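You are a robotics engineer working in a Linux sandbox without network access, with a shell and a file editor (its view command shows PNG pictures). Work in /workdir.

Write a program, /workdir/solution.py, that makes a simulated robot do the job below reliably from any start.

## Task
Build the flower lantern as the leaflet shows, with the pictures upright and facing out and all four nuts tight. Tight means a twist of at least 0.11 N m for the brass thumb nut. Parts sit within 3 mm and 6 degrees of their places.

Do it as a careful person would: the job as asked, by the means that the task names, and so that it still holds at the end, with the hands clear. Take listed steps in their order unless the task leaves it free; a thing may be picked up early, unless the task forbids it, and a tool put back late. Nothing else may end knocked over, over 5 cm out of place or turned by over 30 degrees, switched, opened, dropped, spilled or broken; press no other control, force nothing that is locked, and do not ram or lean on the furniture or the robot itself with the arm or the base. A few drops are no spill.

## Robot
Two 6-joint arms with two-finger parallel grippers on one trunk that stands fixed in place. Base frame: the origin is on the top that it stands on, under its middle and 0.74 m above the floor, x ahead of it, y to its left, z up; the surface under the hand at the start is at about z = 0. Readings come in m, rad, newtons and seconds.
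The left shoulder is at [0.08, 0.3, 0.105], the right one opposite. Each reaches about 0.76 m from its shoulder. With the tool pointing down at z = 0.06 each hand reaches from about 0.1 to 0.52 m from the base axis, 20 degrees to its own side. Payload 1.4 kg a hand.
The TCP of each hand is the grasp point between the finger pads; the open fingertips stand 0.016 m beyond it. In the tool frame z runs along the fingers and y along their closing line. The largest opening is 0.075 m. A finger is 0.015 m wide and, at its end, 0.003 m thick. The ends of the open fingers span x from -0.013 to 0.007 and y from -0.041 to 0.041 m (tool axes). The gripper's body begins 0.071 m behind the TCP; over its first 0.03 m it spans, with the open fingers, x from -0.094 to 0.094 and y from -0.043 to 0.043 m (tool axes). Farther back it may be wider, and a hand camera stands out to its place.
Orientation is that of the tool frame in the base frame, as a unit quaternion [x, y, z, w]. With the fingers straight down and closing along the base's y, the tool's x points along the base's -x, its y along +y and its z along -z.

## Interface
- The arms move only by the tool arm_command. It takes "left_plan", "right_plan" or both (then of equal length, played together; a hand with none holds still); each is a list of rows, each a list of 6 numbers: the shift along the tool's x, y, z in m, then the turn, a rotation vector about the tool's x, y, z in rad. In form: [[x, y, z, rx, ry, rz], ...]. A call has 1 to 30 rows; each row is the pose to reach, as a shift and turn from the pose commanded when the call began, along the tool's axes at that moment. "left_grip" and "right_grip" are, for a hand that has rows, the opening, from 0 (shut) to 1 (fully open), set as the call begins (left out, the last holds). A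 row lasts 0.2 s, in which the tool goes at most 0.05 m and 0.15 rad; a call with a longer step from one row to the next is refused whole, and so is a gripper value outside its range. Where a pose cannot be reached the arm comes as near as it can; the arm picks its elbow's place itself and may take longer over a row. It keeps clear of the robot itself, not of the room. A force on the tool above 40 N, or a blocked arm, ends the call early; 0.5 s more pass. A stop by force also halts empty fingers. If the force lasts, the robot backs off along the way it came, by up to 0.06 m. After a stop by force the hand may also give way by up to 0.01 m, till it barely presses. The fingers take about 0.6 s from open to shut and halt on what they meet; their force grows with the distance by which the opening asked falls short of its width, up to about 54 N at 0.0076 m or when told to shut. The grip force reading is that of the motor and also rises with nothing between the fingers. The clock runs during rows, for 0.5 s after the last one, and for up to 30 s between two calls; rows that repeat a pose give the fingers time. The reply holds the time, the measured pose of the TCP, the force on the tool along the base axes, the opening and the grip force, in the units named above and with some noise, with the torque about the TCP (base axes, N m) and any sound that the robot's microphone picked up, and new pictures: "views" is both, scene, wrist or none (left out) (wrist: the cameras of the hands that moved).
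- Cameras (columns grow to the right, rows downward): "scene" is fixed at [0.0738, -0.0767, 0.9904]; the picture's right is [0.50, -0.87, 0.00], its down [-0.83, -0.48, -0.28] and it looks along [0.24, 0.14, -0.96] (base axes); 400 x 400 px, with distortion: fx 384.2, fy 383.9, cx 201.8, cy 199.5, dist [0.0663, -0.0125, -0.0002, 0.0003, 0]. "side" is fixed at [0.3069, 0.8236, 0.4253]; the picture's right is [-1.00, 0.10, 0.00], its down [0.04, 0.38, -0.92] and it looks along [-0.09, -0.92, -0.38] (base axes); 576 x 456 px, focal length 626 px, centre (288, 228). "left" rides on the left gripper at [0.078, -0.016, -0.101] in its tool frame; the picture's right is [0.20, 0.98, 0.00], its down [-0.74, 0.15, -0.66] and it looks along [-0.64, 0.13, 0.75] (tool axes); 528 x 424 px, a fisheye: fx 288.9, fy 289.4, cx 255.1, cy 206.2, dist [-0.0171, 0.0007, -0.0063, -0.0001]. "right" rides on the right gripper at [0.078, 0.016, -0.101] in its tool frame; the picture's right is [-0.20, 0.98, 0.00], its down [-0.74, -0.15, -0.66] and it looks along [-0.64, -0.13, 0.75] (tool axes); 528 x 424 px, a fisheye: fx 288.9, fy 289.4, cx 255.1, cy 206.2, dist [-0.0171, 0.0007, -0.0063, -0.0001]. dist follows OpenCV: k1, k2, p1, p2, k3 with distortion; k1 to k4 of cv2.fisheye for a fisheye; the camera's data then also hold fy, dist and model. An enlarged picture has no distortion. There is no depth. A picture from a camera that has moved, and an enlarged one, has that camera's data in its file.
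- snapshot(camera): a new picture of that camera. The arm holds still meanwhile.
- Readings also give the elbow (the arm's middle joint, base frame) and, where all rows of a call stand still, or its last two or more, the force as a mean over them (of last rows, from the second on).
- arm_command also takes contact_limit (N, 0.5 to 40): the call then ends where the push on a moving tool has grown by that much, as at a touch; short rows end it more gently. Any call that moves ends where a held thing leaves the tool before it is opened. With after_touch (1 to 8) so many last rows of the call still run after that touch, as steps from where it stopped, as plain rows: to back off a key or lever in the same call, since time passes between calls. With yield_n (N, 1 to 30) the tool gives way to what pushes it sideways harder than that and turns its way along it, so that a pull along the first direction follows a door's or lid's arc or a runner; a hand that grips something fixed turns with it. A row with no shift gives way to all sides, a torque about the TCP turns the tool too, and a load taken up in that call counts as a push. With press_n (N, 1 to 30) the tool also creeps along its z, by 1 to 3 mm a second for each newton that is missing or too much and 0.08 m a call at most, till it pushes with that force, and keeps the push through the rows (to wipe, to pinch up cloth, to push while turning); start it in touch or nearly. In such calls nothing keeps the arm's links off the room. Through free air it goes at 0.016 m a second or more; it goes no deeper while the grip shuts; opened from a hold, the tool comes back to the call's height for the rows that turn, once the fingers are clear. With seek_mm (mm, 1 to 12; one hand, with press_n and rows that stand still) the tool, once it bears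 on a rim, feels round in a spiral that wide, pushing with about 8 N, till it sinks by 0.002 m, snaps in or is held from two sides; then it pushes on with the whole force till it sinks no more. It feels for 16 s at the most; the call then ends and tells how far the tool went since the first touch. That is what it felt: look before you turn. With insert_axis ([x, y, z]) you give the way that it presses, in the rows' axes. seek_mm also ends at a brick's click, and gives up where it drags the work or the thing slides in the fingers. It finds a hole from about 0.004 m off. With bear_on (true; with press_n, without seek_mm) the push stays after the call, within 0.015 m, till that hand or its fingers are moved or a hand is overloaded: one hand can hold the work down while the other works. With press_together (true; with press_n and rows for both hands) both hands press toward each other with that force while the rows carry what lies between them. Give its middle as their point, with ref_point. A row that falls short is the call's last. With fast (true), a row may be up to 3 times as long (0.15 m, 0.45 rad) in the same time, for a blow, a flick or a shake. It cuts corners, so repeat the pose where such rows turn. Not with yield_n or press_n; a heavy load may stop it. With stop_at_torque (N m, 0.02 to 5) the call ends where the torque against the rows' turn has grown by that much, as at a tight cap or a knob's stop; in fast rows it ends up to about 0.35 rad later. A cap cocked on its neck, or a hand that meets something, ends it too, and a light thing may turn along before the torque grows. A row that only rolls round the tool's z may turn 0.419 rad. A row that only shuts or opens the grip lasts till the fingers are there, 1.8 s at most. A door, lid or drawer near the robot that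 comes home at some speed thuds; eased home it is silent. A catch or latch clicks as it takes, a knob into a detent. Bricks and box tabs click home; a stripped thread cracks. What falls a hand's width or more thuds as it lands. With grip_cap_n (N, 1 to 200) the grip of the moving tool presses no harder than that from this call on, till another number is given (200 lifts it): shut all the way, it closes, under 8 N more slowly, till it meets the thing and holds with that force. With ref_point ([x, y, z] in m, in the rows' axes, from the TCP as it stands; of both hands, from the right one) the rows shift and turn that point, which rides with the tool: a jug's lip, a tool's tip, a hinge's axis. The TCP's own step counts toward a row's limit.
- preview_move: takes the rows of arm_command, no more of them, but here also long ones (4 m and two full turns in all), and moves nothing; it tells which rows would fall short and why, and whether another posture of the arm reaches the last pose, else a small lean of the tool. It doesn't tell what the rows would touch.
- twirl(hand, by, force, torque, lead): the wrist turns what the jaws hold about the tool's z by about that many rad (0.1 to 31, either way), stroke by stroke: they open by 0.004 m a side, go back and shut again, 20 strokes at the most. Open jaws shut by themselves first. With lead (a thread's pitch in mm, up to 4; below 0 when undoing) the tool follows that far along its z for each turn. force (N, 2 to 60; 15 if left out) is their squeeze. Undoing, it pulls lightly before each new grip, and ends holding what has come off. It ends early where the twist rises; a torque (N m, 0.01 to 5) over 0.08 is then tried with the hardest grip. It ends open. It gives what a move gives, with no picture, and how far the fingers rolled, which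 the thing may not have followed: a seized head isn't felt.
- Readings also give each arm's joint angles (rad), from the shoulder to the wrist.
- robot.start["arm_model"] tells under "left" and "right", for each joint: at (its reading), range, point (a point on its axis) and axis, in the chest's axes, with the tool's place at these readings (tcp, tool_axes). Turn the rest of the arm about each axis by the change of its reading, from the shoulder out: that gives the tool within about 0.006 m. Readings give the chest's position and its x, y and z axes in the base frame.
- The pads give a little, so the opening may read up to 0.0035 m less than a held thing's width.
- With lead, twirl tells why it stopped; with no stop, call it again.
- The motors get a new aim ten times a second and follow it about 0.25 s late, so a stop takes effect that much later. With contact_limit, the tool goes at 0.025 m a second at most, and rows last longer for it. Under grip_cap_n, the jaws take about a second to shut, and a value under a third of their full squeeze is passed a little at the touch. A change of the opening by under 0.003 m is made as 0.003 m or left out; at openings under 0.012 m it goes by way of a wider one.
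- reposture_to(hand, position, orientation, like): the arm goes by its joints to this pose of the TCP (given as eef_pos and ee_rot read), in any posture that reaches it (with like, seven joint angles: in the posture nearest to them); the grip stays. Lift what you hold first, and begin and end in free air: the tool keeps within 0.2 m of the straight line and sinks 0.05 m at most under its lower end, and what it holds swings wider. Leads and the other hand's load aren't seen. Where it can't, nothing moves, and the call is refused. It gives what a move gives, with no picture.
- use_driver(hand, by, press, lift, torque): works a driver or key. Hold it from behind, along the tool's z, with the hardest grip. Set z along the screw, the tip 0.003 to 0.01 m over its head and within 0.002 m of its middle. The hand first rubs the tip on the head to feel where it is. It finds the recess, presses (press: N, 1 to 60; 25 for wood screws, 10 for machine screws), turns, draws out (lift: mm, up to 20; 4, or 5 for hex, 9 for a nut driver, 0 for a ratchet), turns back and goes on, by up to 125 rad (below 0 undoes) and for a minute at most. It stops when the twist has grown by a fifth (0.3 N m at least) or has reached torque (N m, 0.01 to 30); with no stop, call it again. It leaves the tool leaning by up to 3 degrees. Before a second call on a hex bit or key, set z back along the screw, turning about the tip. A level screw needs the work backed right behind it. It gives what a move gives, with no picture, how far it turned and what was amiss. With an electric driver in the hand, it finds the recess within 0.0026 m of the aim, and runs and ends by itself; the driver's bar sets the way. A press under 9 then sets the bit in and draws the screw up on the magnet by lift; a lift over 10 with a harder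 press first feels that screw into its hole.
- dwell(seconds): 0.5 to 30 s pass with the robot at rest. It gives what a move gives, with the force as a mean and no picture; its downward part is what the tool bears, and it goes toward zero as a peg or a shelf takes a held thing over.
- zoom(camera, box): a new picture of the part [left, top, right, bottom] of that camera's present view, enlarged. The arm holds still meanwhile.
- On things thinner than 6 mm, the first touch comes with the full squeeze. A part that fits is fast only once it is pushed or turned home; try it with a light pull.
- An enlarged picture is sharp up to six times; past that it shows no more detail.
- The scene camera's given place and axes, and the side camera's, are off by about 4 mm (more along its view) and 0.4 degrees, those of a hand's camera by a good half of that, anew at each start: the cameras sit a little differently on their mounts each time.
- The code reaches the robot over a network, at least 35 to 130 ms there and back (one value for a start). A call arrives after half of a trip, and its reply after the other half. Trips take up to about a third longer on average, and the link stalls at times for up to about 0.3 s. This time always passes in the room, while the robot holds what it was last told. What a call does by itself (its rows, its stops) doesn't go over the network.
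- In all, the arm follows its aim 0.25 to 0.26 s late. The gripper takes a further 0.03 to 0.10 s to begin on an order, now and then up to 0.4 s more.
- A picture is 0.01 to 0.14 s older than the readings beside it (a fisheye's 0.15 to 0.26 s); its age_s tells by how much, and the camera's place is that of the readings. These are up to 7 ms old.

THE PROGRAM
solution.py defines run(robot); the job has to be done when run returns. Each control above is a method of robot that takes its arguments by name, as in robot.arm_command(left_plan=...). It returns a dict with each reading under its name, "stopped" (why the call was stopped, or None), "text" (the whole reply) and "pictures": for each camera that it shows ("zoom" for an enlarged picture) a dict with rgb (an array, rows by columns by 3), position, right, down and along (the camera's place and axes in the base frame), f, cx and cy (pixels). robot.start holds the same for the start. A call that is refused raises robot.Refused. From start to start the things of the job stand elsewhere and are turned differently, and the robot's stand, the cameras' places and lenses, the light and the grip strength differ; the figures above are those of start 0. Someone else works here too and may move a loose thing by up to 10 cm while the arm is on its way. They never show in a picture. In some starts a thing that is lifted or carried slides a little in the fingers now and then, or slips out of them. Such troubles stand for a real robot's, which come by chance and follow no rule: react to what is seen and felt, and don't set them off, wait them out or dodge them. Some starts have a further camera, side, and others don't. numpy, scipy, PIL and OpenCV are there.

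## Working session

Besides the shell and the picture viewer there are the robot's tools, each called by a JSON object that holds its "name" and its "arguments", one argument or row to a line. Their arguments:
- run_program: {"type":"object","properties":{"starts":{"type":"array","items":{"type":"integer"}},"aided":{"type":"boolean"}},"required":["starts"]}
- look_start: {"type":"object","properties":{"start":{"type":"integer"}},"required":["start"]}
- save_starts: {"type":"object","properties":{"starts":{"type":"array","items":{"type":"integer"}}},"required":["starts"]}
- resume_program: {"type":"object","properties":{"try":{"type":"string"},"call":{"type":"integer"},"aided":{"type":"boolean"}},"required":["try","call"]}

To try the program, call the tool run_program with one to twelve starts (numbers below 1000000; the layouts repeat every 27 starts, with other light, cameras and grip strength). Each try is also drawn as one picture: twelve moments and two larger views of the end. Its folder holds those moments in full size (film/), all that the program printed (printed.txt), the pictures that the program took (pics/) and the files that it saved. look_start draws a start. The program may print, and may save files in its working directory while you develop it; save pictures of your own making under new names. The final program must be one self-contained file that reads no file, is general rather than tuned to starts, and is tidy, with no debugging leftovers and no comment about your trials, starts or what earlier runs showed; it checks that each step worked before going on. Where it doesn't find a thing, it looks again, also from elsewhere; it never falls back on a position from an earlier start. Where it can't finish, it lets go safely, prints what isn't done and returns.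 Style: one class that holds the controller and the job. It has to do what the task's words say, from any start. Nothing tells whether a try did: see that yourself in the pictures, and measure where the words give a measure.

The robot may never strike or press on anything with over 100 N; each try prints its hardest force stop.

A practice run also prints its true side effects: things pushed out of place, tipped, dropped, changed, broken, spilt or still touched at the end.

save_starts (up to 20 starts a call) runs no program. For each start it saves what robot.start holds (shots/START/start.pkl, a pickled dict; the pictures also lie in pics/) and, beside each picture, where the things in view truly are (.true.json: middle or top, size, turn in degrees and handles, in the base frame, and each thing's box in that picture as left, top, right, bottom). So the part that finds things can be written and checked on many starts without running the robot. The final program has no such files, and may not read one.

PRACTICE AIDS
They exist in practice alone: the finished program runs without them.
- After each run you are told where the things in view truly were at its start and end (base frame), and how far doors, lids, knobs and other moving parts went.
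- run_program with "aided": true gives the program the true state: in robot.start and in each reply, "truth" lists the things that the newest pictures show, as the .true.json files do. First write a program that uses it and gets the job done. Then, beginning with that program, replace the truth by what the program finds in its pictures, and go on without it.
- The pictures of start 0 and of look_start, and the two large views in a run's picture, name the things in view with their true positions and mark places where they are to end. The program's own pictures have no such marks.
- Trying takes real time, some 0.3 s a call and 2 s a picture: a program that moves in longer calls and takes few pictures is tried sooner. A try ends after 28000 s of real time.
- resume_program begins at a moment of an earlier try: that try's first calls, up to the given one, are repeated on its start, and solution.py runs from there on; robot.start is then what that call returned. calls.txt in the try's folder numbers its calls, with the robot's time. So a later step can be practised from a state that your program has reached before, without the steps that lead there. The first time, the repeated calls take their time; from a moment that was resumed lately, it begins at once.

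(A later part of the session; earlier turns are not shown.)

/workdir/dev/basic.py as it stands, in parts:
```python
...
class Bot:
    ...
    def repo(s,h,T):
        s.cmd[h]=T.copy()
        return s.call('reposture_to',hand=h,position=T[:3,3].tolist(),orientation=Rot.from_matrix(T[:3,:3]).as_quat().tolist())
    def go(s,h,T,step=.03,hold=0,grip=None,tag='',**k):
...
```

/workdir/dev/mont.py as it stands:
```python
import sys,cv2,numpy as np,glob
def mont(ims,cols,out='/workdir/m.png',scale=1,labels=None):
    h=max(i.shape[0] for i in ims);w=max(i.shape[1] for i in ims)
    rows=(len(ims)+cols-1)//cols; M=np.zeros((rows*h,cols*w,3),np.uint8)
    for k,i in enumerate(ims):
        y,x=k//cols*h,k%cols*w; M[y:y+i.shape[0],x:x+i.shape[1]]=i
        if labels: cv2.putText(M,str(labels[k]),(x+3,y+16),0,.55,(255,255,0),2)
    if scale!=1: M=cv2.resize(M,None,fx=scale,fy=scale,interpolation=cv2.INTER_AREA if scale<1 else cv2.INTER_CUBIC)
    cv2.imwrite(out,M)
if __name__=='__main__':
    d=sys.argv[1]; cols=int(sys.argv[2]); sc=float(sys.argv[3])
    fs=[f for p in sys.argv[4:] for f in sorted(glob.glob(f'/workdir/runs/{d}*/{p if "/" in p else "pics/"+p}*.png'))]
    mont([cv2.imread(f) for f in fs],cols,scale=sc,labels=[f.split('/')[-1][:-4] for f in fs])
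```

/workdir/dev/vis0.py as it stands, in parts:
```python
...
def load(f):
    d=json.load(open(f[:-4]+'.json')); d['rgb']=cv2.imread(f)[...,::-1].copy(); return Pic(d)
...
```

View /workdir/m.png

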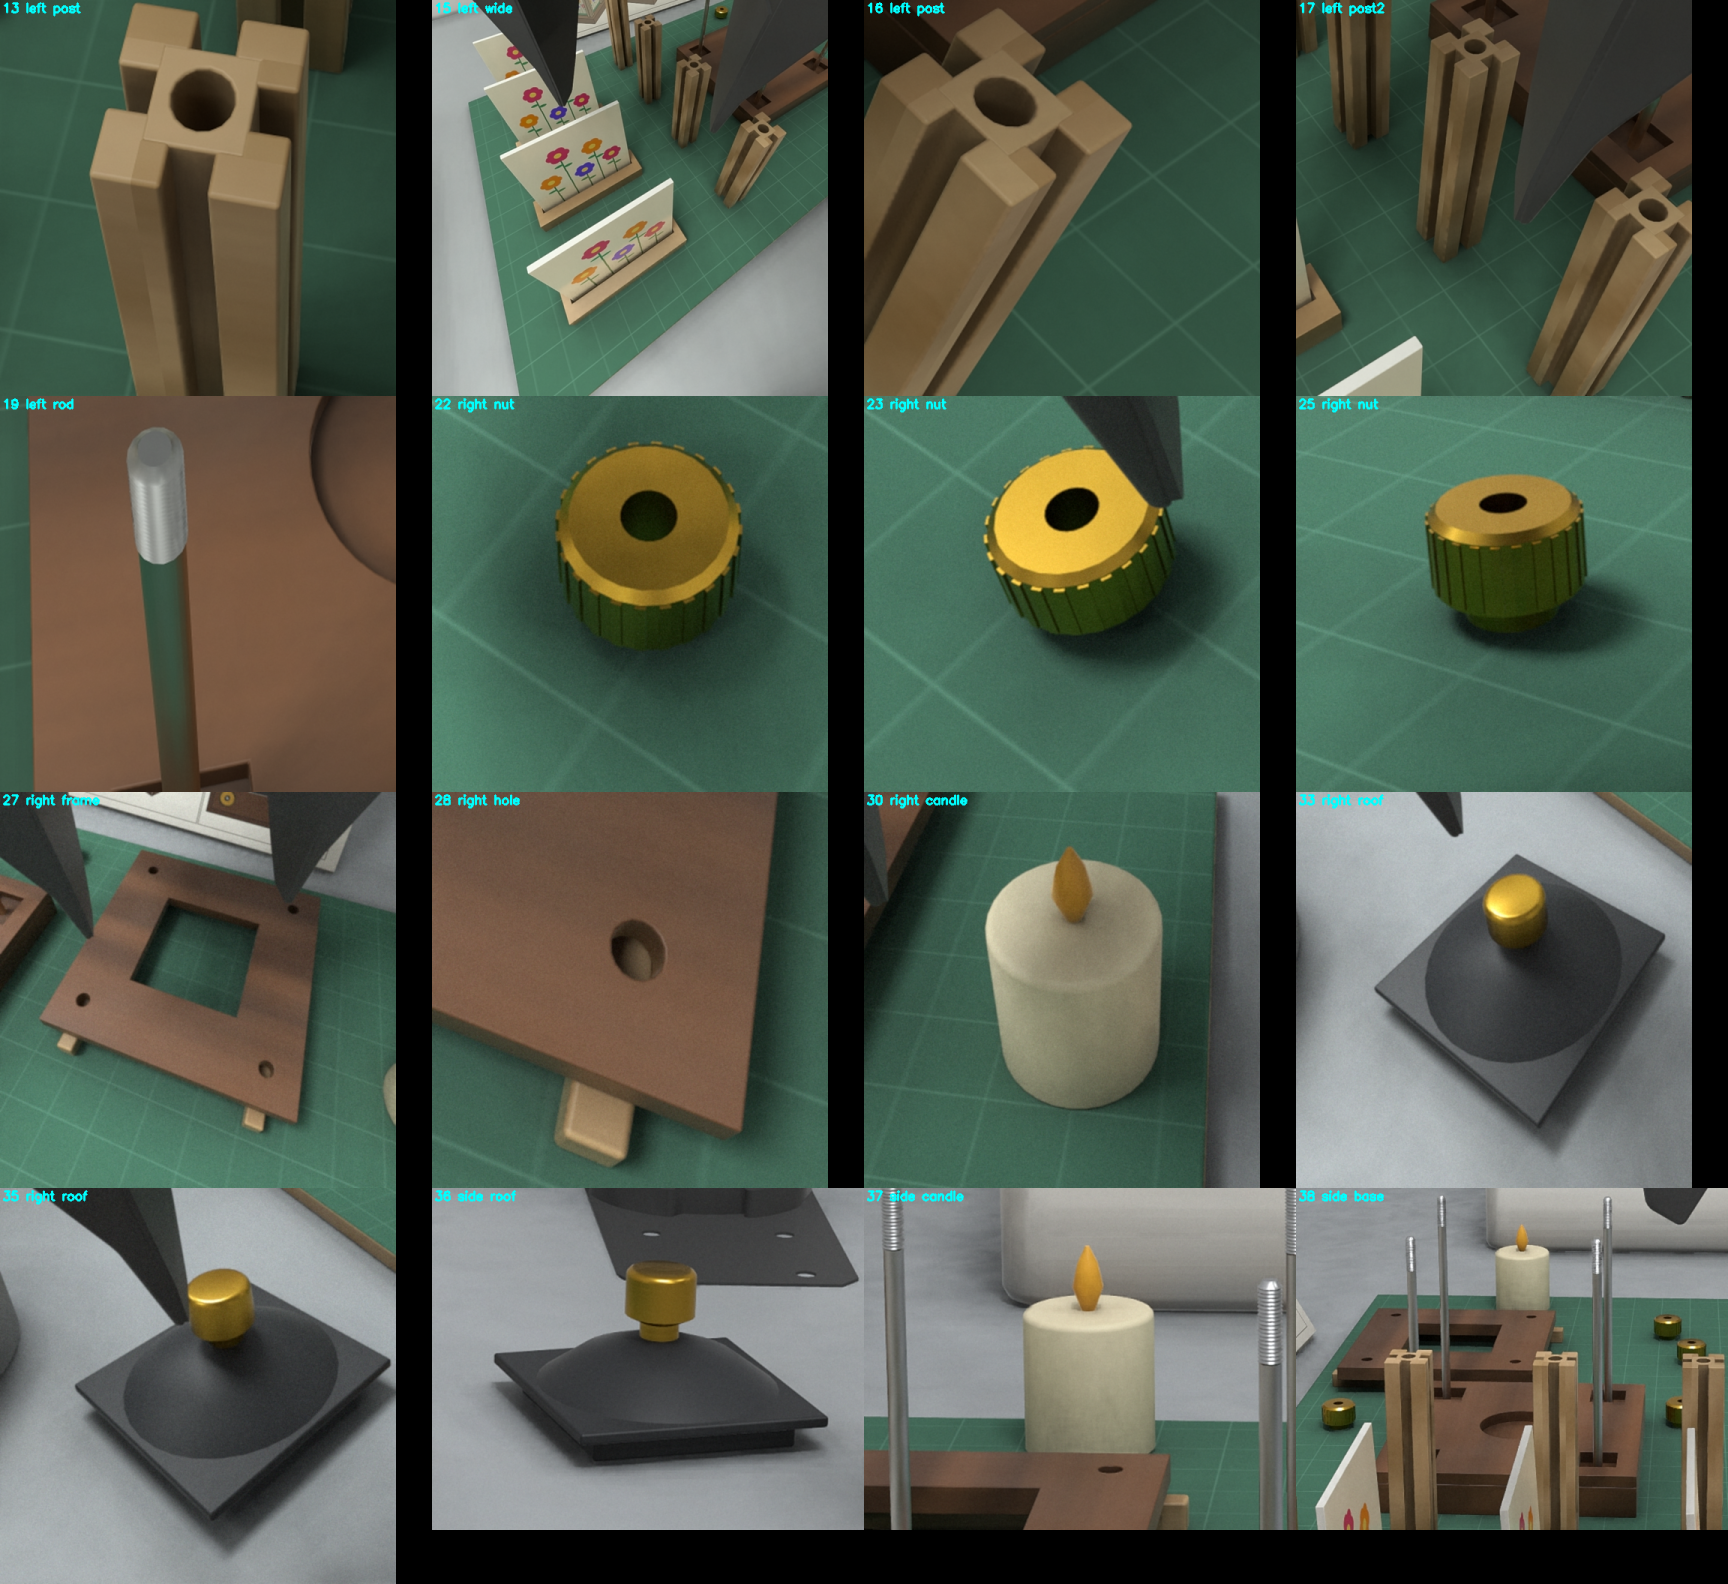

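```bash
cd /workdir/dev; cat > p0_head.py <<'E'
"""Builds the flower lantern: candle, posts, panels, top frame, nuts, roof.

The arms' readings are degrees off, so each hand camera is located on the grid of the cutting mat, and an
error model of each arm is learnt from that as the job goes on. Parts are located by fitting their edges in
enlarged pictures. All poses are 4 x 4 matrices in the base frame; a part's origin is the middle of its foot.
"""
import itertools
from types import SimpleNamespace as Record

import cv2
import numpy as np
from scipy import ndimage
from scipy.spatial import ConvexHull
from scipy.spatial.transform import Rotation

MM, DEG = 1e-3, np.pi / 180
X, Y, Z = np.eye(3)
HANDS = {"left": 1.0, "right": -1.0}

# The arm: shoulder, link lengths, joint ranges, and the gripper's offset from its roll axis.
FOOT, SHOULDER = np.array([0.06, 0.3, 0.105]), 0.02
UPPER, FORE, BEND = 0.264, np.hypot(0.245, 0.06), np.arctan2(0.06, 0.245)
WRIST, TOOL = 0.074, np.array([0.044, 0.0, 0.1662])
Q_MIN = np.array([-2.583, -1.5359, 0.0349, -1.5359, 0.0349, -2.0595])
Q_MAX = np.array([3.019, 2.0595, 3.0543, 1.5359, 3.1067, 2.0595])
FULL_OPENING, FINGER_END = 0.075, 0.016

# The mat, and the lines of its grid that are printed half a millimetre off the pitch.
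MAT_HALF, MAT_TOP, PITCH = np.array([0.14, 0.30]), 0.009, 0.02
ODD_LINES = ([-1, 6], [])

# The kit.
DIM = dict(
    BASE=0.13, PLATE=0.02, POCKET=0.021, RECESS=0.0205, SPAN=0.09, ROD=0.0025, ROD_TOP=0.135, THREAD=0.118,
    POST=0.018, POST_H=0.102, GROOVE=0.005, CORE=0.009, BORE=0.003,
    PANEL=0.079, PANEL_T=0.003, PANEL_H=0.095,
    FRAME=0.12, FRAME_T=0.008, WINDOW=0.056, HOLE=0.0035,
    NUT=0.0089, NUT_H=0.014, NUT_FLAT=0.0075, NUT_CH=0.013, COLLAR=0.005, COLLAR_H=0.004, NUT_BORE=0.0025,
    CANDLE=0.019, CANDLE_H=0.042,
    ROOF=0.066, LIP=0.054, LIP_H=0.006, EAVES=0.009, DOME=0.03, KNOB=0.008, KNOB_FOOT=0.029, ROOF_H=0.041)
globals().update(DIM)


def turn(vector):
    return cv2.Rodrigues(np.array(vector, float))[0]


def pose(position=(0, 0, 0), rotation=None):
    matrix = np.eye(4)
    matrix[:3, 3] = position
    if rotation is not None:
        matrix[:3, :3] = turn(rotation) if np.ndim(rotation) == 1 else rotation
    return matrix


def inverse(a):
    return pose(-a[:3, 3] @ a[:3, :3], a[:3, :3].T)


def place(a, points):
    return np.asarray(points, float) @ a[:3, :3].T + a[:3, 3]


def nudge(a, step):
    """Shifts a pose and turns it about its own origin, both along the base axes."""
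    return pose(a[:3, 3] + step[:3], turn(step[3:]) @ a[:3, :3])


def gap(a, b):
    """The step that nudges pose a onto pose b."""
    return np.r_[b[:3, 3] - a[:3, 3], Rotation.from_matrix(b[:3, :3] @ a[:3, :3].T).as_rotvec()]


def unit(v):
    return v / (np.linalg.norm(v, axis=-1, keepdims=True) + 1e-12)


def wrap(angle, period=2 * np.pi):
    return (angle + period / 2) % period - period / 2


def yaw_of(a):
    return np.arctan2(a[1, 0] - a[0, 1], a[0, 0] + a[1, 1])


def tilt_of(a):
    return np.arccos(np.clip(a[2, 2], -1, 1))


def spread(shift, angle, axes=None):
    """The covariance of a pose from standard deviations along and about the given axes."""
    axes = np.kron(np.eye(2), np.eye(3) if axes is None else axes[:3, :3])
    return axes @ np.diag(np.r_[np.ones(3) * shift, np.ones(3) * angle] ** 2) @ axes.T


def square(side, at=(0, 0), other=None):
    return np.array([[1, 1], [-1, 1], [-1, -1], [1, -1]]) * [side / 2, (other or side) / 2] + at


def circle(radius, at=(0, 0), count=24):
    angles = np.arange(count) * 2 * np.pi / count
    return np.c_[np.cos(angles), np.sin(angles)] * radius + at


def prism(polygon, z0, z1):
    return np.array([[*corner, z] for corner in polygon for z in (z0, z1)])


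def solid(corners):
    """The planes of the convex hull of some corners."""
    return np.unique(ConvexHull(corners).equations.round(6), axis=0)


def edge(a, b, face_a, face_b, rounding=0.0, spacing=0.004):
    """Samples of an edge between two faces: point, tangent, both normals and the rounding radius."""
    a, b = np.array(a, float), np.array(b, float)
    count = int(np.linalg.norm(b - a) / spacing + 0.37) + 1
    return [np.r_[a + (b - a) * (i + 0.5) / count, unit(b - a), face_a, face_b, rounding] for i in range(count)]


def rim(polygon, z, face=Z, wall=True, rounding=0.0, spacing=0.004):
    """The edges round a level face; without a wall, they show only where the face does."""
    rows = []
    for a, b in zip(polygon, np.roll(polygon, -1, axis=0)):
        side = unit(np.cross([*(b - a), 0], Z))
        rows += edge([*a, z], [*b, z], face, side if wall else face, rounding, spacing)
    return rows


def block(polygon, z0, z1, rounding=0.0, spacing=0.004):
    """All edges of an upright prism."""
    rows = rim(polygon, z1, Z, True, rounding, spacing) + rim(polygon, z0, -Z, True, rounding, spacing)
    for a, b, c in zip(np.roll(polygon, 1, axis=0), polygon, np.roll(polygon, -1, axis=0)):
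        sides = unit(np.cross([[*(b - a), 0], [*(c - b), 0]], Z))
        rows += edge([*b, z0], [*b, z1], *sides, rounding, spacing)
    return rows


def barrel(radius, z0, z1, at=(0, 0), spacing=0.004):
    """The two outlines of an upright cylinder: its axis, rounded by its radius."""
    return [row for side in (1, -1) for row in edge([*at, z0], [*at, z1], 0 * Z, side * Z, radius, spacing)]


def kit_shapes():
    """For each kind of part: its edge samples and the convex solids that it fills."""
    rods = square(SPAN)
    base = block(square(BASE), 0, PLATE, 0.4 * MM, 0.008) + rim(circle(RECESS), PLATE, wall=False, spacing=1)
    for at in rods:
        base += rim(square(POCKET, at), PLATE, wall=False, spacing=0.006)
        base += barrel(ROD, THREAD + MM, ROD_TOP - 2 * MM, at, 0.002) + barrel(ROD, PLATE + 0.01, THREAD, at, 0.012)
        base += rim(circle(ROD - MM, at, 8), ROD_TOP, wall=False)

    post = rim(circle(BORE, count=12), POST_H, wall=False)
    far, near, core = POST / 2, GROOVE / 2, CORE / 2
    for quarter in range(4):
        r = turn(Z * quarter * np.pi / 2)
        u, v = r[:, 0], r[:, 1]
        post += edge(far * (u + v), far * (u + v) + POST_H * Z, u, v, 0.5 * MM, 0.006)
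        for side in (v, -v):
            lip, corner = far * u + near * side, far * (u + side)
            post += edge(lip, lip + POST_H * Z, u, u, 0.0, 0.01)
            post += edge(lip, corner, u, -Z, 0.5 * MM, 0.002)
            post += edge(lip + POST_H * Z, corner + POST_H * Z, u, Z, 0.5 * MM, 0.002)
            post += edge(lip + POST_H * Z, core * u + near * side + POST_H * Z, Z, Z, 0.0, 0.003)
        post += edge(core * u - near * v + POST_H * Z, core * u + near * v + POST_H * Z, Z, Z, 0.0, 0.003)

    frame = block(square(FRAME), 0, FRAME_T, 0.4 * MM, 0.006) + rim(square(WINDOW), FRAME_T, wall=False, spacing=0.006)
    for at in rods:
        frame += rim(circle(HOLE, at, 12), FRAME_T, wall=False)
    arm, width = (FRAME + WINDOW) / 4, (FRAME - WINDOW) / 2
    bars = [square(width, (s * arm, 0), FRAME) for s in (1, -1)] + [square(FRAME, (0, s * arm), width) for s in (1, -1)]

    nut = rim(circle(NUT_FLAT), NUT_H, wall=False) + rim(circle(NUT_BORE, count=16), NUT_H, wall=False)
    nut += rim(circle(NUT), NUT_CH) + rim(circle(NUT), COLLAR_H, -Z) + barrel(NUT, COLLAR_H, NUT_CH, spacing=0.0015)
    nut += rim(circle(NUT_BORE, count=16), 0, -Z, wall=False) + rim(circle(COLLAR), 0, -Z, wall=False)

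    candle = rim(circle(CANDLE, count=32), CANDLE_H, rounding=1.5 * MM) + rim(circle(CANDLE, count=32), 0, -Z, rounding=MM)
    candle += barrel(CANDLE, 0.003, CANDLE_H - 0.003, spacing=0.003)

    roof = rim(square(ROOF), EAVES, rounding=0.4 * MM) + rim(square(ROOF), LIP_H, -Z, rounding=0.4 * MM)
    roof += rim(circle(KNOB), ROOF_H, rounding=1.5 * MM) + barrel(KNOB, KNOB_FOOT + MM, ROOF_H - 2 * MM, spacing=0.0015)

    sheet = square(PANEL, other=PANEL_T)
    parts = dict(
        base=(base, [prism(square(BASE), 0, PLATE)] + [prism(circle(ROD, at, 6), PLATE, ROD_TOP) for at in rods]),
        post=(post, [prism(square(POST), 0, POST_H)]),
        panel=(block(sheet, 0, PANEL_H, 0.2 * MM), [prism(sheet, 0, PANEL_H)]),
        frame=(frame, [prism(bar, 0, FRAME_T) for bar in bars]),
        nut=(nut, [prism(circle(NUT, count=10), COLLAR_H, NUT_H), prism(circle(COLLAR, count=6), 0, COLLAR_H)]),
        candle=(candle, [prism(circle(CANDLE, count=10), 0, CANDLE_H), prism(square(0.008), CANDLE_H, 0.061)]),
        roof=(roof, [np.r_[prism(square(ROOF), LIP_H, EAVES), prism(square(LIP), 0, MM), prism(square(0.02), 0.02, 0.023)],
                     prism(circle(KNOB, count=8), 0.023, ROOF_H)]))
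    return {kind: Record(edges=np.array(rows), corners=bodies, solids=[solid(body) for body in bodies])
            for kind, (rows, bodies) in parts.items()}


SHAPES = kit_shapes()


class LanternBuilder:
    """The controller of both arms, and the job."""

E
cat > p2_see.py <<'E'
    # ------------------------------------------------------------------ cameras

    @staticmethod
    def make_view(camera, picture):
        u, _, vt = np.linalg.svd(np.array([picture["right"], picture["down"], picture["along"]], float).T)
        read = pose(picture["position"], u @ vt)
        rgb = cv2.GaussianBlur(np.asarray(picture["rgb"], np.float32), (0, 0), 0.8)
        return Record(camera=camera, rgb=rgb, read=read, pose=read, model=picture.get("model"),
                      dist=picture.get("dist"), f=np.array([picture["f"], picture.get("fy", picture["f"])]),
                      c=np.array([picture["cx"], picture["cy"]]) - 0.5, size=np.array(rgb.shape[1::-1]),
                      fields={}, blockers=[])

    @staticmethod
    def project(view, points):
        p = (np.asarray(points, float) - view.pose[:3, 3]) @ view.pose[:3, :3]
        if view.model == "fisheye":
            angle = np.arctan2(np.linalg.norm(p[..., :2], axis=-1), p[..., 2])[..., None]
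            return unit(p[..., :2]) * angle * (1 + view.dist[0] * angle ** 2) * view.f + view.c
        flat = p[..., :2] / np.maximum(p[..., 2:], 1e-4)
        if view.model:
            flat = flat * (1 + view.dist[0] * np.minimum((flat ** 2).sum(-1, keepdims=True), 1))
        return flat * view.f + view.c

    @staticmethod
    def rays(view, pixels):
        """The directions, in the camera's axes, of pixels of an enlarged picture."""
        flat = (np.asarray(pixels, float) - view.c) / view.f
        return unit(np.concatenate([flat, np.ones_like(flat[..., :1])], -1))

    def on_level(self, view, pixels, z):
        rays = self.rays(view, pixels) @ view.pose[:3, :3].T
        return view.pose[:3, 3] + rays * (z - view.pose[2, 3]) / np.minimum(rays[..., 2:], -1e-3)

    @staticmethod
    def sample(image, pixels):
        pixels = np.asarray(pixels, np.float32)
        return cv2.remap(image, pixels if pixels.ndim == 3 else pixels[None], None, cv2.INTER_LINEAR,
                         borderMode=cv2.BORDER_REPLICATE)

    @staticmethod
    def is_green(rgb):
        r, g, b = np.moveaxis(rgb + 4, -1, 0)
        return (g > 1.2 * r) & (g > 1.02 * b) & (b > 0.85 * r)

    # ------------------------------------------------------------------ a camera's place, from the mat's grid

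    def grid_points(self, view):
        """Rays to points on the grid's lines, and for each the mat's axis that its line crosses."""
        green = self.is_green(cv2.GaussianBlur(view.rgb, (0, 0), 1.0))
        green = cv2.erode(green.astype(np.uint8), np.ones((5, 5), np.uint8), borderValue=0)
        rows, columns = np.nonzero(green[::6, ::6])
        pixels, axes = [np.zeros((0, 2))], [np.zeros(0, int)]
        seen = place(inverse(self.mat), self.on_level(view, np.c_[columns, rows] * 6, MAT_TOP))[:, :2]
        seen = seen[(abs(seen) < MAT_HALF + 0.03).all(1)]
        if len(seen) > 30 and np.ptp(seen, axis=0).min() > 0.01:
            grey, step = np.log(view.rgb.sum(-1) + 20), 0.4 * MM
            for axis in (0, 1):
                def pixel(a, b):
                    return self.project(view, self.mat[:3, 3] + a[..., None] * self.mat[:3, axis]
                                        + b[..., None] * self.mat[:3, 1 - axis]).astype(np.float32)
                across = np.arange(seen[:, axis].min(), seen[:, axis].max(), step)
                along = np.arange(seen[:, 1 - axis].min(), seen[:, 1 - axis].max(), MM)
                flat = pixel(*np.meshgrid(across, along))
                free = cv2.erode(cv2.remap(green, flat, None, cv2.INTER_NEAREST), np.ones((7, 11), np.uint8),
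                                 borderValue=0)[::4] > 0
                level = cv2.blur(self.sample(grey, flat), (1, 7))[::4]
                level = ndimage.gaussian_filter1d(level, 1.3, axis=1)
                left, right = level - np.roll(level, 4, 1), level - np.roll(level, -4, 1)
                ridge = left + right
                i, j = np.nonzero((free & (np.minimum(left, right) > 0.012)
                                   & (ridge == cv2.dilate(ridge, np.ones((1, 41), np.uint8))))[:, 1:-1])
                a, b, c = ridge[i, j], ridge[i, j + 1], ridge[i, j + 2]
                pixels.append(pixel(across[j + 1] + 0.5 * step * (a - c) / np.minimum(a - 2 * b + c, -1e-6), along[::4][i]))
                axes.append(np.full(len(i), axis))
        return self.rays(view, np.concatenate(pixels)), np.concatenate(axes)

    def grid_misfit(self, camera, rays, axes):
        """How far each grid point lies from its line, the change of that with the camera's pose, and its range."""
        directions, across = rays @ camera[:3, :3].T, self.mat[:3, :3].T[axes]
        reach = directions * (camera[2, 3] - MAT_TOP) / np.maximum(-directions[:, 2:], 1e-3)
        coordinate = ((camera[:3, 3] + reach - self.mat[:3, 3]) * across).sum(1)
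        line = np.floor(coordinate / PITCH)
        odd = np.where(axes == 0, np.isin(line, ODD_LINES[0]), np.isin(line, ODD_LINES[1]))
        slope = across - np.outer((directions * across).sum(1) / np.minimum(directions[:, 2], -1e-3), Z)
        return (coordinate - (line + 0.5) * PITCH + odd * 0.48 * MM, np.c_[slope, np.cross(reach, slope)],
                np.linalg.norm(reach, axis=1) * np.linalg.norm(slope, axis=1))

    def fit_grid(self, view, prior):
        """The camera's pose that puts the grid points on the lines, with its information matrix; or None."""
        rays, axes = self.grid_points(view)
        if min(np.sum(axes == 0), np.sum(axes == 1)) < 8 or len(axes) < 40:
            return None
        some = self.rng.permutation(len(axes))[:240]
        misfit, slope, _ = self.grid_misfit(view.pose, rays[some], axes[some])
        member = np.eye(2)[axes[some]]
        slope = slope - member @ (member.T @ slope / (member.sum(0)[:, None] + 1e-9))
        wide = np.sqrt(np.mean(np.diag(slope @ prior @ slope.T))) > 0.8 * MM
        steps = self.rng.normal(size=(6000 if wide else 1, 6)) @ np.linalg.cholesky(prior).T
        steps[0] = 0
        phase = ((misfit + steps @ slope.T) * 2 * np.pi / PITCH).astype(np.float32)
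        order = np.argsort(-np.hypot(np.cos(phase) @ member, np.sin(phase) @ member).sum(1))
        best, hold = None, np.linalg.inv(prior) / 25
        for step in steps[order[:4]]:
            camera = nudge(view.pose, step)
            wave = np.exp(2j * np.pi * self.grid_misfit(camera, rays, axes)[0] / PITCH) @ np.eye(2)[axes]
            camera[:3, 3] -= self.mat[:3, :2] @ np.angle(wave) * PITCH / (2 * np.pi)
            for width in np.array([3, 2, 1.5, 1, 0.7, 0.5, 0.4, 0.3, 0.3]) * MM:
                misfit, slope, distance = self.grid_misfit(camera, rays, axes)
                noise = np.hypot(0.25 * distance / view.f[0], 0.05 * MM)
                weight = (1 + (misfit / np.maximum(width, 2 * noise)) ** 2) ** -2 / noise ** 2
                information = slope.T @ (slope * weight[:, None])
                camera = nudge(camera, -np.linalg.solve(information + hold, slope.T @ (weight * misfit)))
            share = np.mean(abs(misfit) < np.minimum(3 * noise, 1.2 * MM))
            if share > 0.6 and (best is None or share > best.share):
                best = Record(pose=camera, information=information / 4, share=share)
        if best:
            lines = np.round((best.pose[:3, 3] - view.pose[:3, 3]) @ self.mat[:3, :2] / PITCH)
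            best.pose[:3, 3] -= self.mat[:3, :2] @ lines * PITCH
        return best

    # ------------------------------------------------------------------ a part's place, from its edges

    @staticmethod
    def hidden(eye, points, blockers, margin=0.4 * MM):
        """Which points lie behind or in one of the blockers: pairs of a pose and the planes of a solid."""
        covered = np.zeros(len(points), bool)
        for at, planes in blockers:
            normals = planes[:, :3] @ at[:3, :3].T
            start = normals @ (eye - at[:3, 3]) + planes[:, 3] - margin
            rate = (points - eye) @ normals.T + 1e-12
            cut = -start / rate
            enter, leave = np.where(rate < 0, cut, 0).max(1), np.where(rate > 0, cut, 9).min(1)
            covered |= (enter < leave) & (leave > 0) & (enter < 1 - 2.5 * MM / np.linalg.norm(points - eye, axis=1))
        return covered

    def outline(self, view, edges, at, blockers=None):
        """A shape's edge samples in a view: which show, their pixels, normals and motion with the pose."""
        eye, axes = view.pose[:3, 3], at[:3, :3].T
        points, along, face_a, face_b = place(at, edges[:, :3]), *(edges[:, i:i + 3] @ axes for i in (3, 6, 9))
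        sight = eye - points
        sees_a, sees_b = [(unit(sight) * face).sum(1) for face in (face_a, face_b)]
        is_barrel, outward = ~edges[:, 6:9].any(1), unit(np.cross(along, sight))
        sign = np.where(is_barrel, edges[:, 11], np.sign((outward * (face_a + face_b)).sum(1)))
        bulge = np.where((~is_barrel & (np.minimum(sees_a, sees_b) > 0))[:, None], unit(face_a + face_b), outward * sign[:, None])
        points = points + edges[:, 12:] * (bulge - (face_a + face_b) * ~is_barrel[:, None])
        pixels = self.project(view, points)
        local = (points - eye) @ view.pose[:3, :3]
        depth = np.maximum(local[:, 2], 1e-3)
        shift = (view.pose[:3, :2].T - (local[:, :2] / depth[:, None])[..., None] * view.pose[:3, 2]) * (view.f[0] / depth)[:, None, None]
        tangent = (shift @ along[..., None])[..., 0]
        scale = view.f[0] / depth
        shows = ((is_barrel | (np.maximum(sees_a, sees_b) > 0.1)) & (depth > 0.02) & (np.linalg.norm(tangent, axis=1) > 0.25 * scale)
                 & (pixels > 3).all(1) & (pixels < view.size - 4).all(1))
        if blockers and shows.any():
            shows[shows] = ~self.hidden(eye, points[shows], blockers)
        return Record(shows=shows, points=points, pixels=pixels, normals=unit(tangent[:, ::-1] * [1, -1]), scale=scale,
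                      motion=np.concatenate([shift, np.cross((points - at[:3, 3])[:, None], shift)], -1))

    @staticmethod
    def edge_field(view, blur):
        """Thin edges as vectors of twice their direction, blurred so that a clear edge still peaks at about 1."""
        if 0 not in view.fields:
            dx, dy = [cv2.Sobel(view.rgb, cv2.CV_32F, i, 1 - i) / 8 for i in (1, 0)]
            tensor = cv2.GaussianBlur(np.dstack([(dx * dx - dy * dy).sum(-1), (2 * dx * dy).sum(-1)]), (0, 0), 0.8)
            size = np.sqrt(np.hypot(tensor[..., 0], tensor[..., 1])) + 1e-6
            angle = 0.5 * np.arctan2(tensor[..., 1], tensor[..., 0])
            here = np.dstack(np.meshgrid(*[np.arange(n, dtype=np.float32) for n in view.size]))
            across = np.dstack([np.cos(angle), np.sin(angle)])
            crest = np.all([size >= cv2.remap(size, here + s * across, None, cv2.INTER_LINEAR) for s in (1, -1)], axis=0)
            view.grain = float(np.median(size))
            floor = 3.5 * view.grain + 0.008 * view.rgb.sum(-1)
            view.fields[0] = tensor * (crest / (size ** 2 + floor ** 2))[..., None]
        if blur not in view.fields:
            field = cv2.GaussianBlur(view.fields[0], (0, 0), blur) * 2.5 * blur
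            view.fields[blur] = field / np.maximum(np.hypot(field[..., :1], field[..., 1:]), 1)
        return view.fields[blur]

    def search(self, views, edges, at, prior, blockers):
        """The pose within the prior whose edges meet the most edges in the pictures, by annealed sampling."""
        root, seen = np.linalg.cholesky(prior), []
        for view, blocking in zip(views, blockers):
            line = self.outline(view, edges, at, blocking)
            some = self.rng.permutation(np.flatnonzero(line.shows))[:220]
            if len(some) > 5:
                (nx, ny), motion = line.normals[some].T, line.motion[some] @ root
                seen.append((view, line.pixels[some], motion, np.c_[nx * nx - ny * ny, 2 * nx * ny].astype(np.float32),
                             np.sqrt((motion ** 2).sum((1, 2)).mean())))
        if not seen:
            return at
        kept, width, widest = np.zeros((1, 6)), 1.3, max(entry[4] for entry in seen)
        while True:
            count = 1500 if len(kept) == 1 else 500
            draws = np.r_[kept, kept[self.rng.integers(len(kept), size=count)] + width * self.rng.normal(size=(count, 6))]
            score = 0
            for view, pixels, motion, double, extent in seen:
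                field = self.edge_field(view, min((1.2, 2.0, 3.5, 6.0), key=lambda b: abs(b - 0.25 * width * extent)))
                moved = pixels + (draws @ motion.reshape(-1, 6).T).reshape(len(draws), -1, 2)
                score = score + np.maximum((self.sample(field, moved) * double).sum(-1), 0).sum(1)
            score = score / sum(len(entry[1]) for entry in seen) - 0.004 * (draws ** 2).sum(1)
            kept, width = draws[np.argsort(-score)[:25]], width * 0.55
            if width * widest < 1.0:
                return nudge(at, root @ kept[0])

    def match(self, view, line, reach):
        """For the samples that show: the offset in pixels to the nearest clear edge, and how clear it is."""
        self.edge_field(view, 0)
        pixels, normals = line.pixels[line.shows], line.normals[line.shows]
        offsets = np.arange(-reach - 2, reach + 2.1, 0.5)
        track = pixels[:, None] + offsets[:, None] * normals[:, None]
        rows = [self.sample(view.rgb, track + s * normals[:, None, ::-1] * [1, -1]) for s in (-1.5, 0, 1.5)]
        profile = sum(rows) / 3
        across = np.linalg.norm(profile[:, 3:] - profile[:, :-3], axis=-1) / 1.5
        along = np.linalg.norm(rows[0] - rows[2], axis=-1)[:, 2:-1] / 3
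        floor = 2.5 * view.grain + 0.005 * profile.sum(-1)[:, 2:-1]
        clear = (across ** 2 / (across ** 2 + floor ** 2) * (across > 1.5 * along))[:, 1:-1]
        a, b, c = across[:, :-2], across[:, 1:-1], across[:, 2:]
        where = offsets[2:-3] + 0.25 + 0.25 * (a - c) / np.minimum(a - 2 * b + c, -1e-6)
        peak = (b >= a) & (b > c) & (b > 0.25 * b.max(1, keepdims=True))
        pick = np.arange(len(b)), np.argmax(peak * clear * np.exp(-0.5 * np.minimum((where / reach) ** 2, 50)), axis=1)
        return np.clip(where[pick], -20, 20), (peak * clear)[pick]

    def fit_edges(self, views, edges, at, prior, blockers, coarse=True):
        """Fits a shape's pose to the pictures: the pose, its covariance and the share of its edges that were met."""
        mean, hold = at, np.linalg.inv(prior)
        if coarse:
            at = self.search(views, edges, at, prior, blockers)
        showing = [self.outline(view, edges, at, blocking).shows for view, blocking in zip(views, blockers)]
        for reach in (4.0, 3.0, 2.5, 2.0, 2.0, 2.0):
            information, pull, met = hold.copy(), hold @ gap(at, mean), [np.zeros(0)]
            for view, shows in zip(views, showing):
                line = self.outline(view, edges, at)
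                line.shows &= shows
                if line.shows.any():
                    offset, clear = self.match(view, line, reach)
                    noise = np.hypot(0.35, 0.08 * MM * line.scale[line.shows])
                    weight = clear ** 2 / (1 + (offset / (0.75 * reach * noise)) ** 2) ** 2 / (2 * noise) ** 2
                    slope = (line.normals[line.shows, None] @ line.motion[line.shows])[:, 0]
                    information += slope.T @ (slope * weight[:, None])
                    pull += slope.T @ (weight * offset)
                    met.append((clear > 0.4) & (abs(offset) < 0.4 + 1.6 * noise))
            at = nudge(at, np.linalg.solve(information, pull))
        met = np.concatenate(met)
        return Record(pose=at, cov=np.linalg.inv(information), count=len(met), share=met.sum() / max(len(met), 12))

E
cat > off.py <<'E'
"offline helpers"
import sys,pickle,glob,numpy as np,cv2,types,time
from mont import mont
np.set_printoptions(precision=2,suppress=True,linewidth=200)
def build(*files):
    m=types.ModuleType('sol'); exec(compile(''.join(open('/workdir/dev/'+f).read() for f in files),'sol','exec'),m.__dict__); return m
def logpics(run):
    for e in pickle.load(open(glob.glob(f'/workdir/runs/{run}/log.pkl')[0],'rb')):
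        if 'pic' in e: yield e,dict(e['pic'],rgb=cv2.imdecode(e['pic']['rgb'],1))
def draw(B,view,items,up=1):
    im=np.clip(view.rgb*1.3,0,255).astype(np.uint8)[...,::-1].copy()
    if up!=1: im=cv2.resize(im,None,fx=up,fy=up,interpolation=cv2.INTER_CUBIC)
    for edges,at,bl in items:
        l=B.outline(view,edges,at,bl)
        if not l.shows.any(): continue
        o,c=B.match(view,l,2.)
        for p,n,ok in zip((l.pixels[l.shows]+.5)*up-.5,l.normals[l.shows],(c>.4)&(abs(o)<1.3)):
            t=n[::-1]*[1,-1]*1.5
            cv2.line(im,tuple(((p-t)*16).astype(int)),tuple(((p+t)*16).astype(int)),(255,255,0) if ok else (0,0,255),1,cv2.LINE_AA,4)
    return im[::-1,::-1].copy() if view.camera in ('left','right') else im
E
cat > t3.py <<'E'
from off import *
S=build('p0_head.py','p2_see.py'); globals().update({k:v for k,v in vars(S).items() if k[0]!='_'})
B=S.LanternBuilder(); B.rng=np.random.default_rng(0); B.mat=pose([.315,.1,.009])
things=[('base',pose([.315,.1,.009])),('frame',pose([.375,-.06,.018])),('candle',pose([.344,-.179,.009])),('roof',pose([.099,-.082,0],Z*15*DEG))]
things+=[('post',pose([.219+.064*i,.225,.009])) for i in range(4)]+[('panel',pose([.2195+.064*i,.325,.009],turn(Y*3*DEG)@turn(Z*np.pi/2))) for i in range(4)]
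things+=[('nut',pose([x,y,.009])) for x,y in ((.422,.052),(.24,-.116),(.229,.04),(.224,-.065))]
def blockers(i): return [(T,s) for j,(k,T) in enumerate(things) if j!=i for s in S.SHAPES[k].solids]+[(things[i][1],s) for s in S.SHAPES[things[i][0]].solids[1:] if 0]
if __name__=='__main__':
  V=[]
  for run in ('007*','005_start3','005_start30'):
    for e,p in logpics(run):
        cam=e['k']['camera']
        if 'rep' in e['tag'] or cam=='side' or 'own' in e['tag']: continue
        v=B.make_view(cam,p); v.tag=e['tag']; v.run=run
        if cam in HANDS: v.pose=nudge(v.pose,np.r_[[-5e-3,6e-3,-4e-3],np.array([.6,-3.2,-1.4])*DEG] if cam=='left' else np.r_[[-3e-3,-6e-3,-3e-3],np.array([-.9,-1.1,.5])*DEG])
        t=time.time(); g=B.fit_grid(v,spread(.003,.012))
        if not g: print(run,v.tag,'no grid'); continue
        v.g=g; d=gap(v.pose,g.pose); v.pose=g.pose; v.sd=np.sqrt(np.diag(np.linalg.inv(g.information))); V.append(v)
        if run=='007*': print(v.tag,d[:3]*1e3,d[3:]/DEG,round(g.share,2),v.sd[:3]*1e3,round(time.time()-t,2))
  # grid table
  off=np.zeros((2,40)); G=[(v.pose,)+B.grid_points(v)+(v.f[0],) for v in V]; G=[list(g) for g in G]; S.ODD_LINES=([],[])
  for it in range(30):
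    num=np.zeros((2,40));den=np.zeros((2,40))
    for g in G:
        T,rays,ax,f=g; r,J,dist=B.grid_misfit(T,rays,ax); d=rays@T[:3,:3].T; P=T[:3,3]+d*(T[2,3]-.009)/-d[:,2:]-B.mat[:3,3]
        i=np.clip(np.floor(P[np.arange(len(d)),ax]/.02).astype(int)+20,0,39); r=r-off[ax,i]; sig=np.hypot(.25*dist/f,5e-5); W=1/(1+(r/np.maximum(5e-4,2*sig))**2)**2/sig**2
        e=-np.linalg.solve(J.T@(J*W[:,None])+np.eye(6),J.T@(W*r)); g[0]=nudge(T,e); r=r+J@e
        np.add.at(num,(ax,i),W*r); np.add.at(den,(ax,i),W)
    off+=1.5*num/np.maximum(den,1e8)
  print({i-20:round(o*1e3,2) for i,o in enumerate(off[0].tolist()) if o}); print({i-20:round(o*1e3,2) for i,o in enumerate(off[1].tolist()) if o})
E
python3 t3.py
```

```text
left wide [-1.52  2.91 -1.65] [ 0.3   0.09 -0.69] 0.97 [0.19 0.29 0.14] 0.36
007* left post no grid
left panel [-0.92  2.39 -1.81] [ 0.42  0.18 -0.66] 0.94 [0.56 0.69 0.59] 0.1
left wide [1.48 2.7  1.15] [ 0.4   0.29 -0.76] 1.0 [0.17 0.19 0.13] 0.14
007* left post no grid
left post2 [1.27 3.9  0.79] [ 0.26  0.23 -0.74] 0.89 [0.27 0.42 0.27] 0.12
left wide [-0.1   0.39  0.04] [-0.07  0.07 -0.09] 0.99 [0.26 0.25 0.16] 0.13
007* left rod no grid
007* left recess no grid
right wide [ 0.2  -1.69  0.66] [ 0.06 -0.05 -0.16] 0.96 [0.12 0.11 0.1 ] 0.21
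007* right nut no grid
007* right nut no grid
right wide [ 0.33 -2.06  0.67] [-0.02 -0.04 -0.47] 0.94 [0.12 0.14 0.15] 0.27
right nut [ 0.4  -2.29  0.73] [ 0.02 -0.03 -0.44] 1.0 [0.2  0.17 0.28] 0.08
right wide [-0.21  0.29  0.17] [-0.07  0.08  0.22] 0.96 [0.18 0.16 0.09] 0.22
right frame [-0.36  0.42  0.2 ] [-0.11  0.03  0.19] 0.99 [0.18 0.17 0.12] 0.12
007* right hole no grid
right wide [0.61 0.66 1.96] [-0.21  0.35 -0.08] 0.97 [0.22 0.25 0.25] 0.13
right candle [ 0.06 -0.03  1.84] [-0.13  0.42 -0.06] 0.96 [0.12 0.24 0.28] 0.11
right frame [ 0.   -0.28  1.67] [-0.07  0.35 -0.05] 0.97 [0.16 0.14 0.19] 0.21
right wide [-0.03 -1.85 -1.26] [ 0.24 -0.35 -0.2 ] 0.98 [0.42 0.39 0.43] 0.23
007* right roof no grid
right wide [-0.89 -0.8  -0.24] [-0.02 -0.42 -0.3 ] 0.98 [0.71 0.52 0.5 ] 0.24
007* right roof no grid
scene [-4.87 -9.3  -3.34] [-0.04 -0.29 -0.39] 1.0 [1.04 1.05 0.56] 0.22
scene [ 1.51 -9.06  0.61] [-0.05  0.12 -0.4 ] 1.0 [0.84 0.96 0.44] 0.18
scene [ 2.04 -9.61  0.45] [-0.02  0.15 -0.4 ] 0.99 [1.04 1.13 0.72] 0.21
{-7: 0.02, -6: 0.01, -5: -0.0, -4: -0.01, -3: 0.0, -2: 0.03, -1: -0.43, 0: 0.02, 1: 0.02, 2: 0.0, 3: 0.0, 4: 0.01, 5: 0.02, 6: -0.46}
{-16: -0.13, -15: -0.38, -14: -0.34, -13: -0.06, -12: -0.0, -11: 0.02, -10: 0.06, -9: 0.08, -8: 0.13, -7: 0.14, -6: 0.17, -5: 0.22, -4: 0.23, -3: 0.14, -2: -0.44, -1: -0.28, 0: 0.1, 1: -0.34, 2: 0.09, 3: -0.39, 4: 0.07, 5: 0.06, 6: 0.03, 7: -0.0, 8: -0.46, 9: -0.03, 10: -0.04, 11: -0.07, 12: -0.12, 13: -0.34, 14: -0.34, 15: -0.3}
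```

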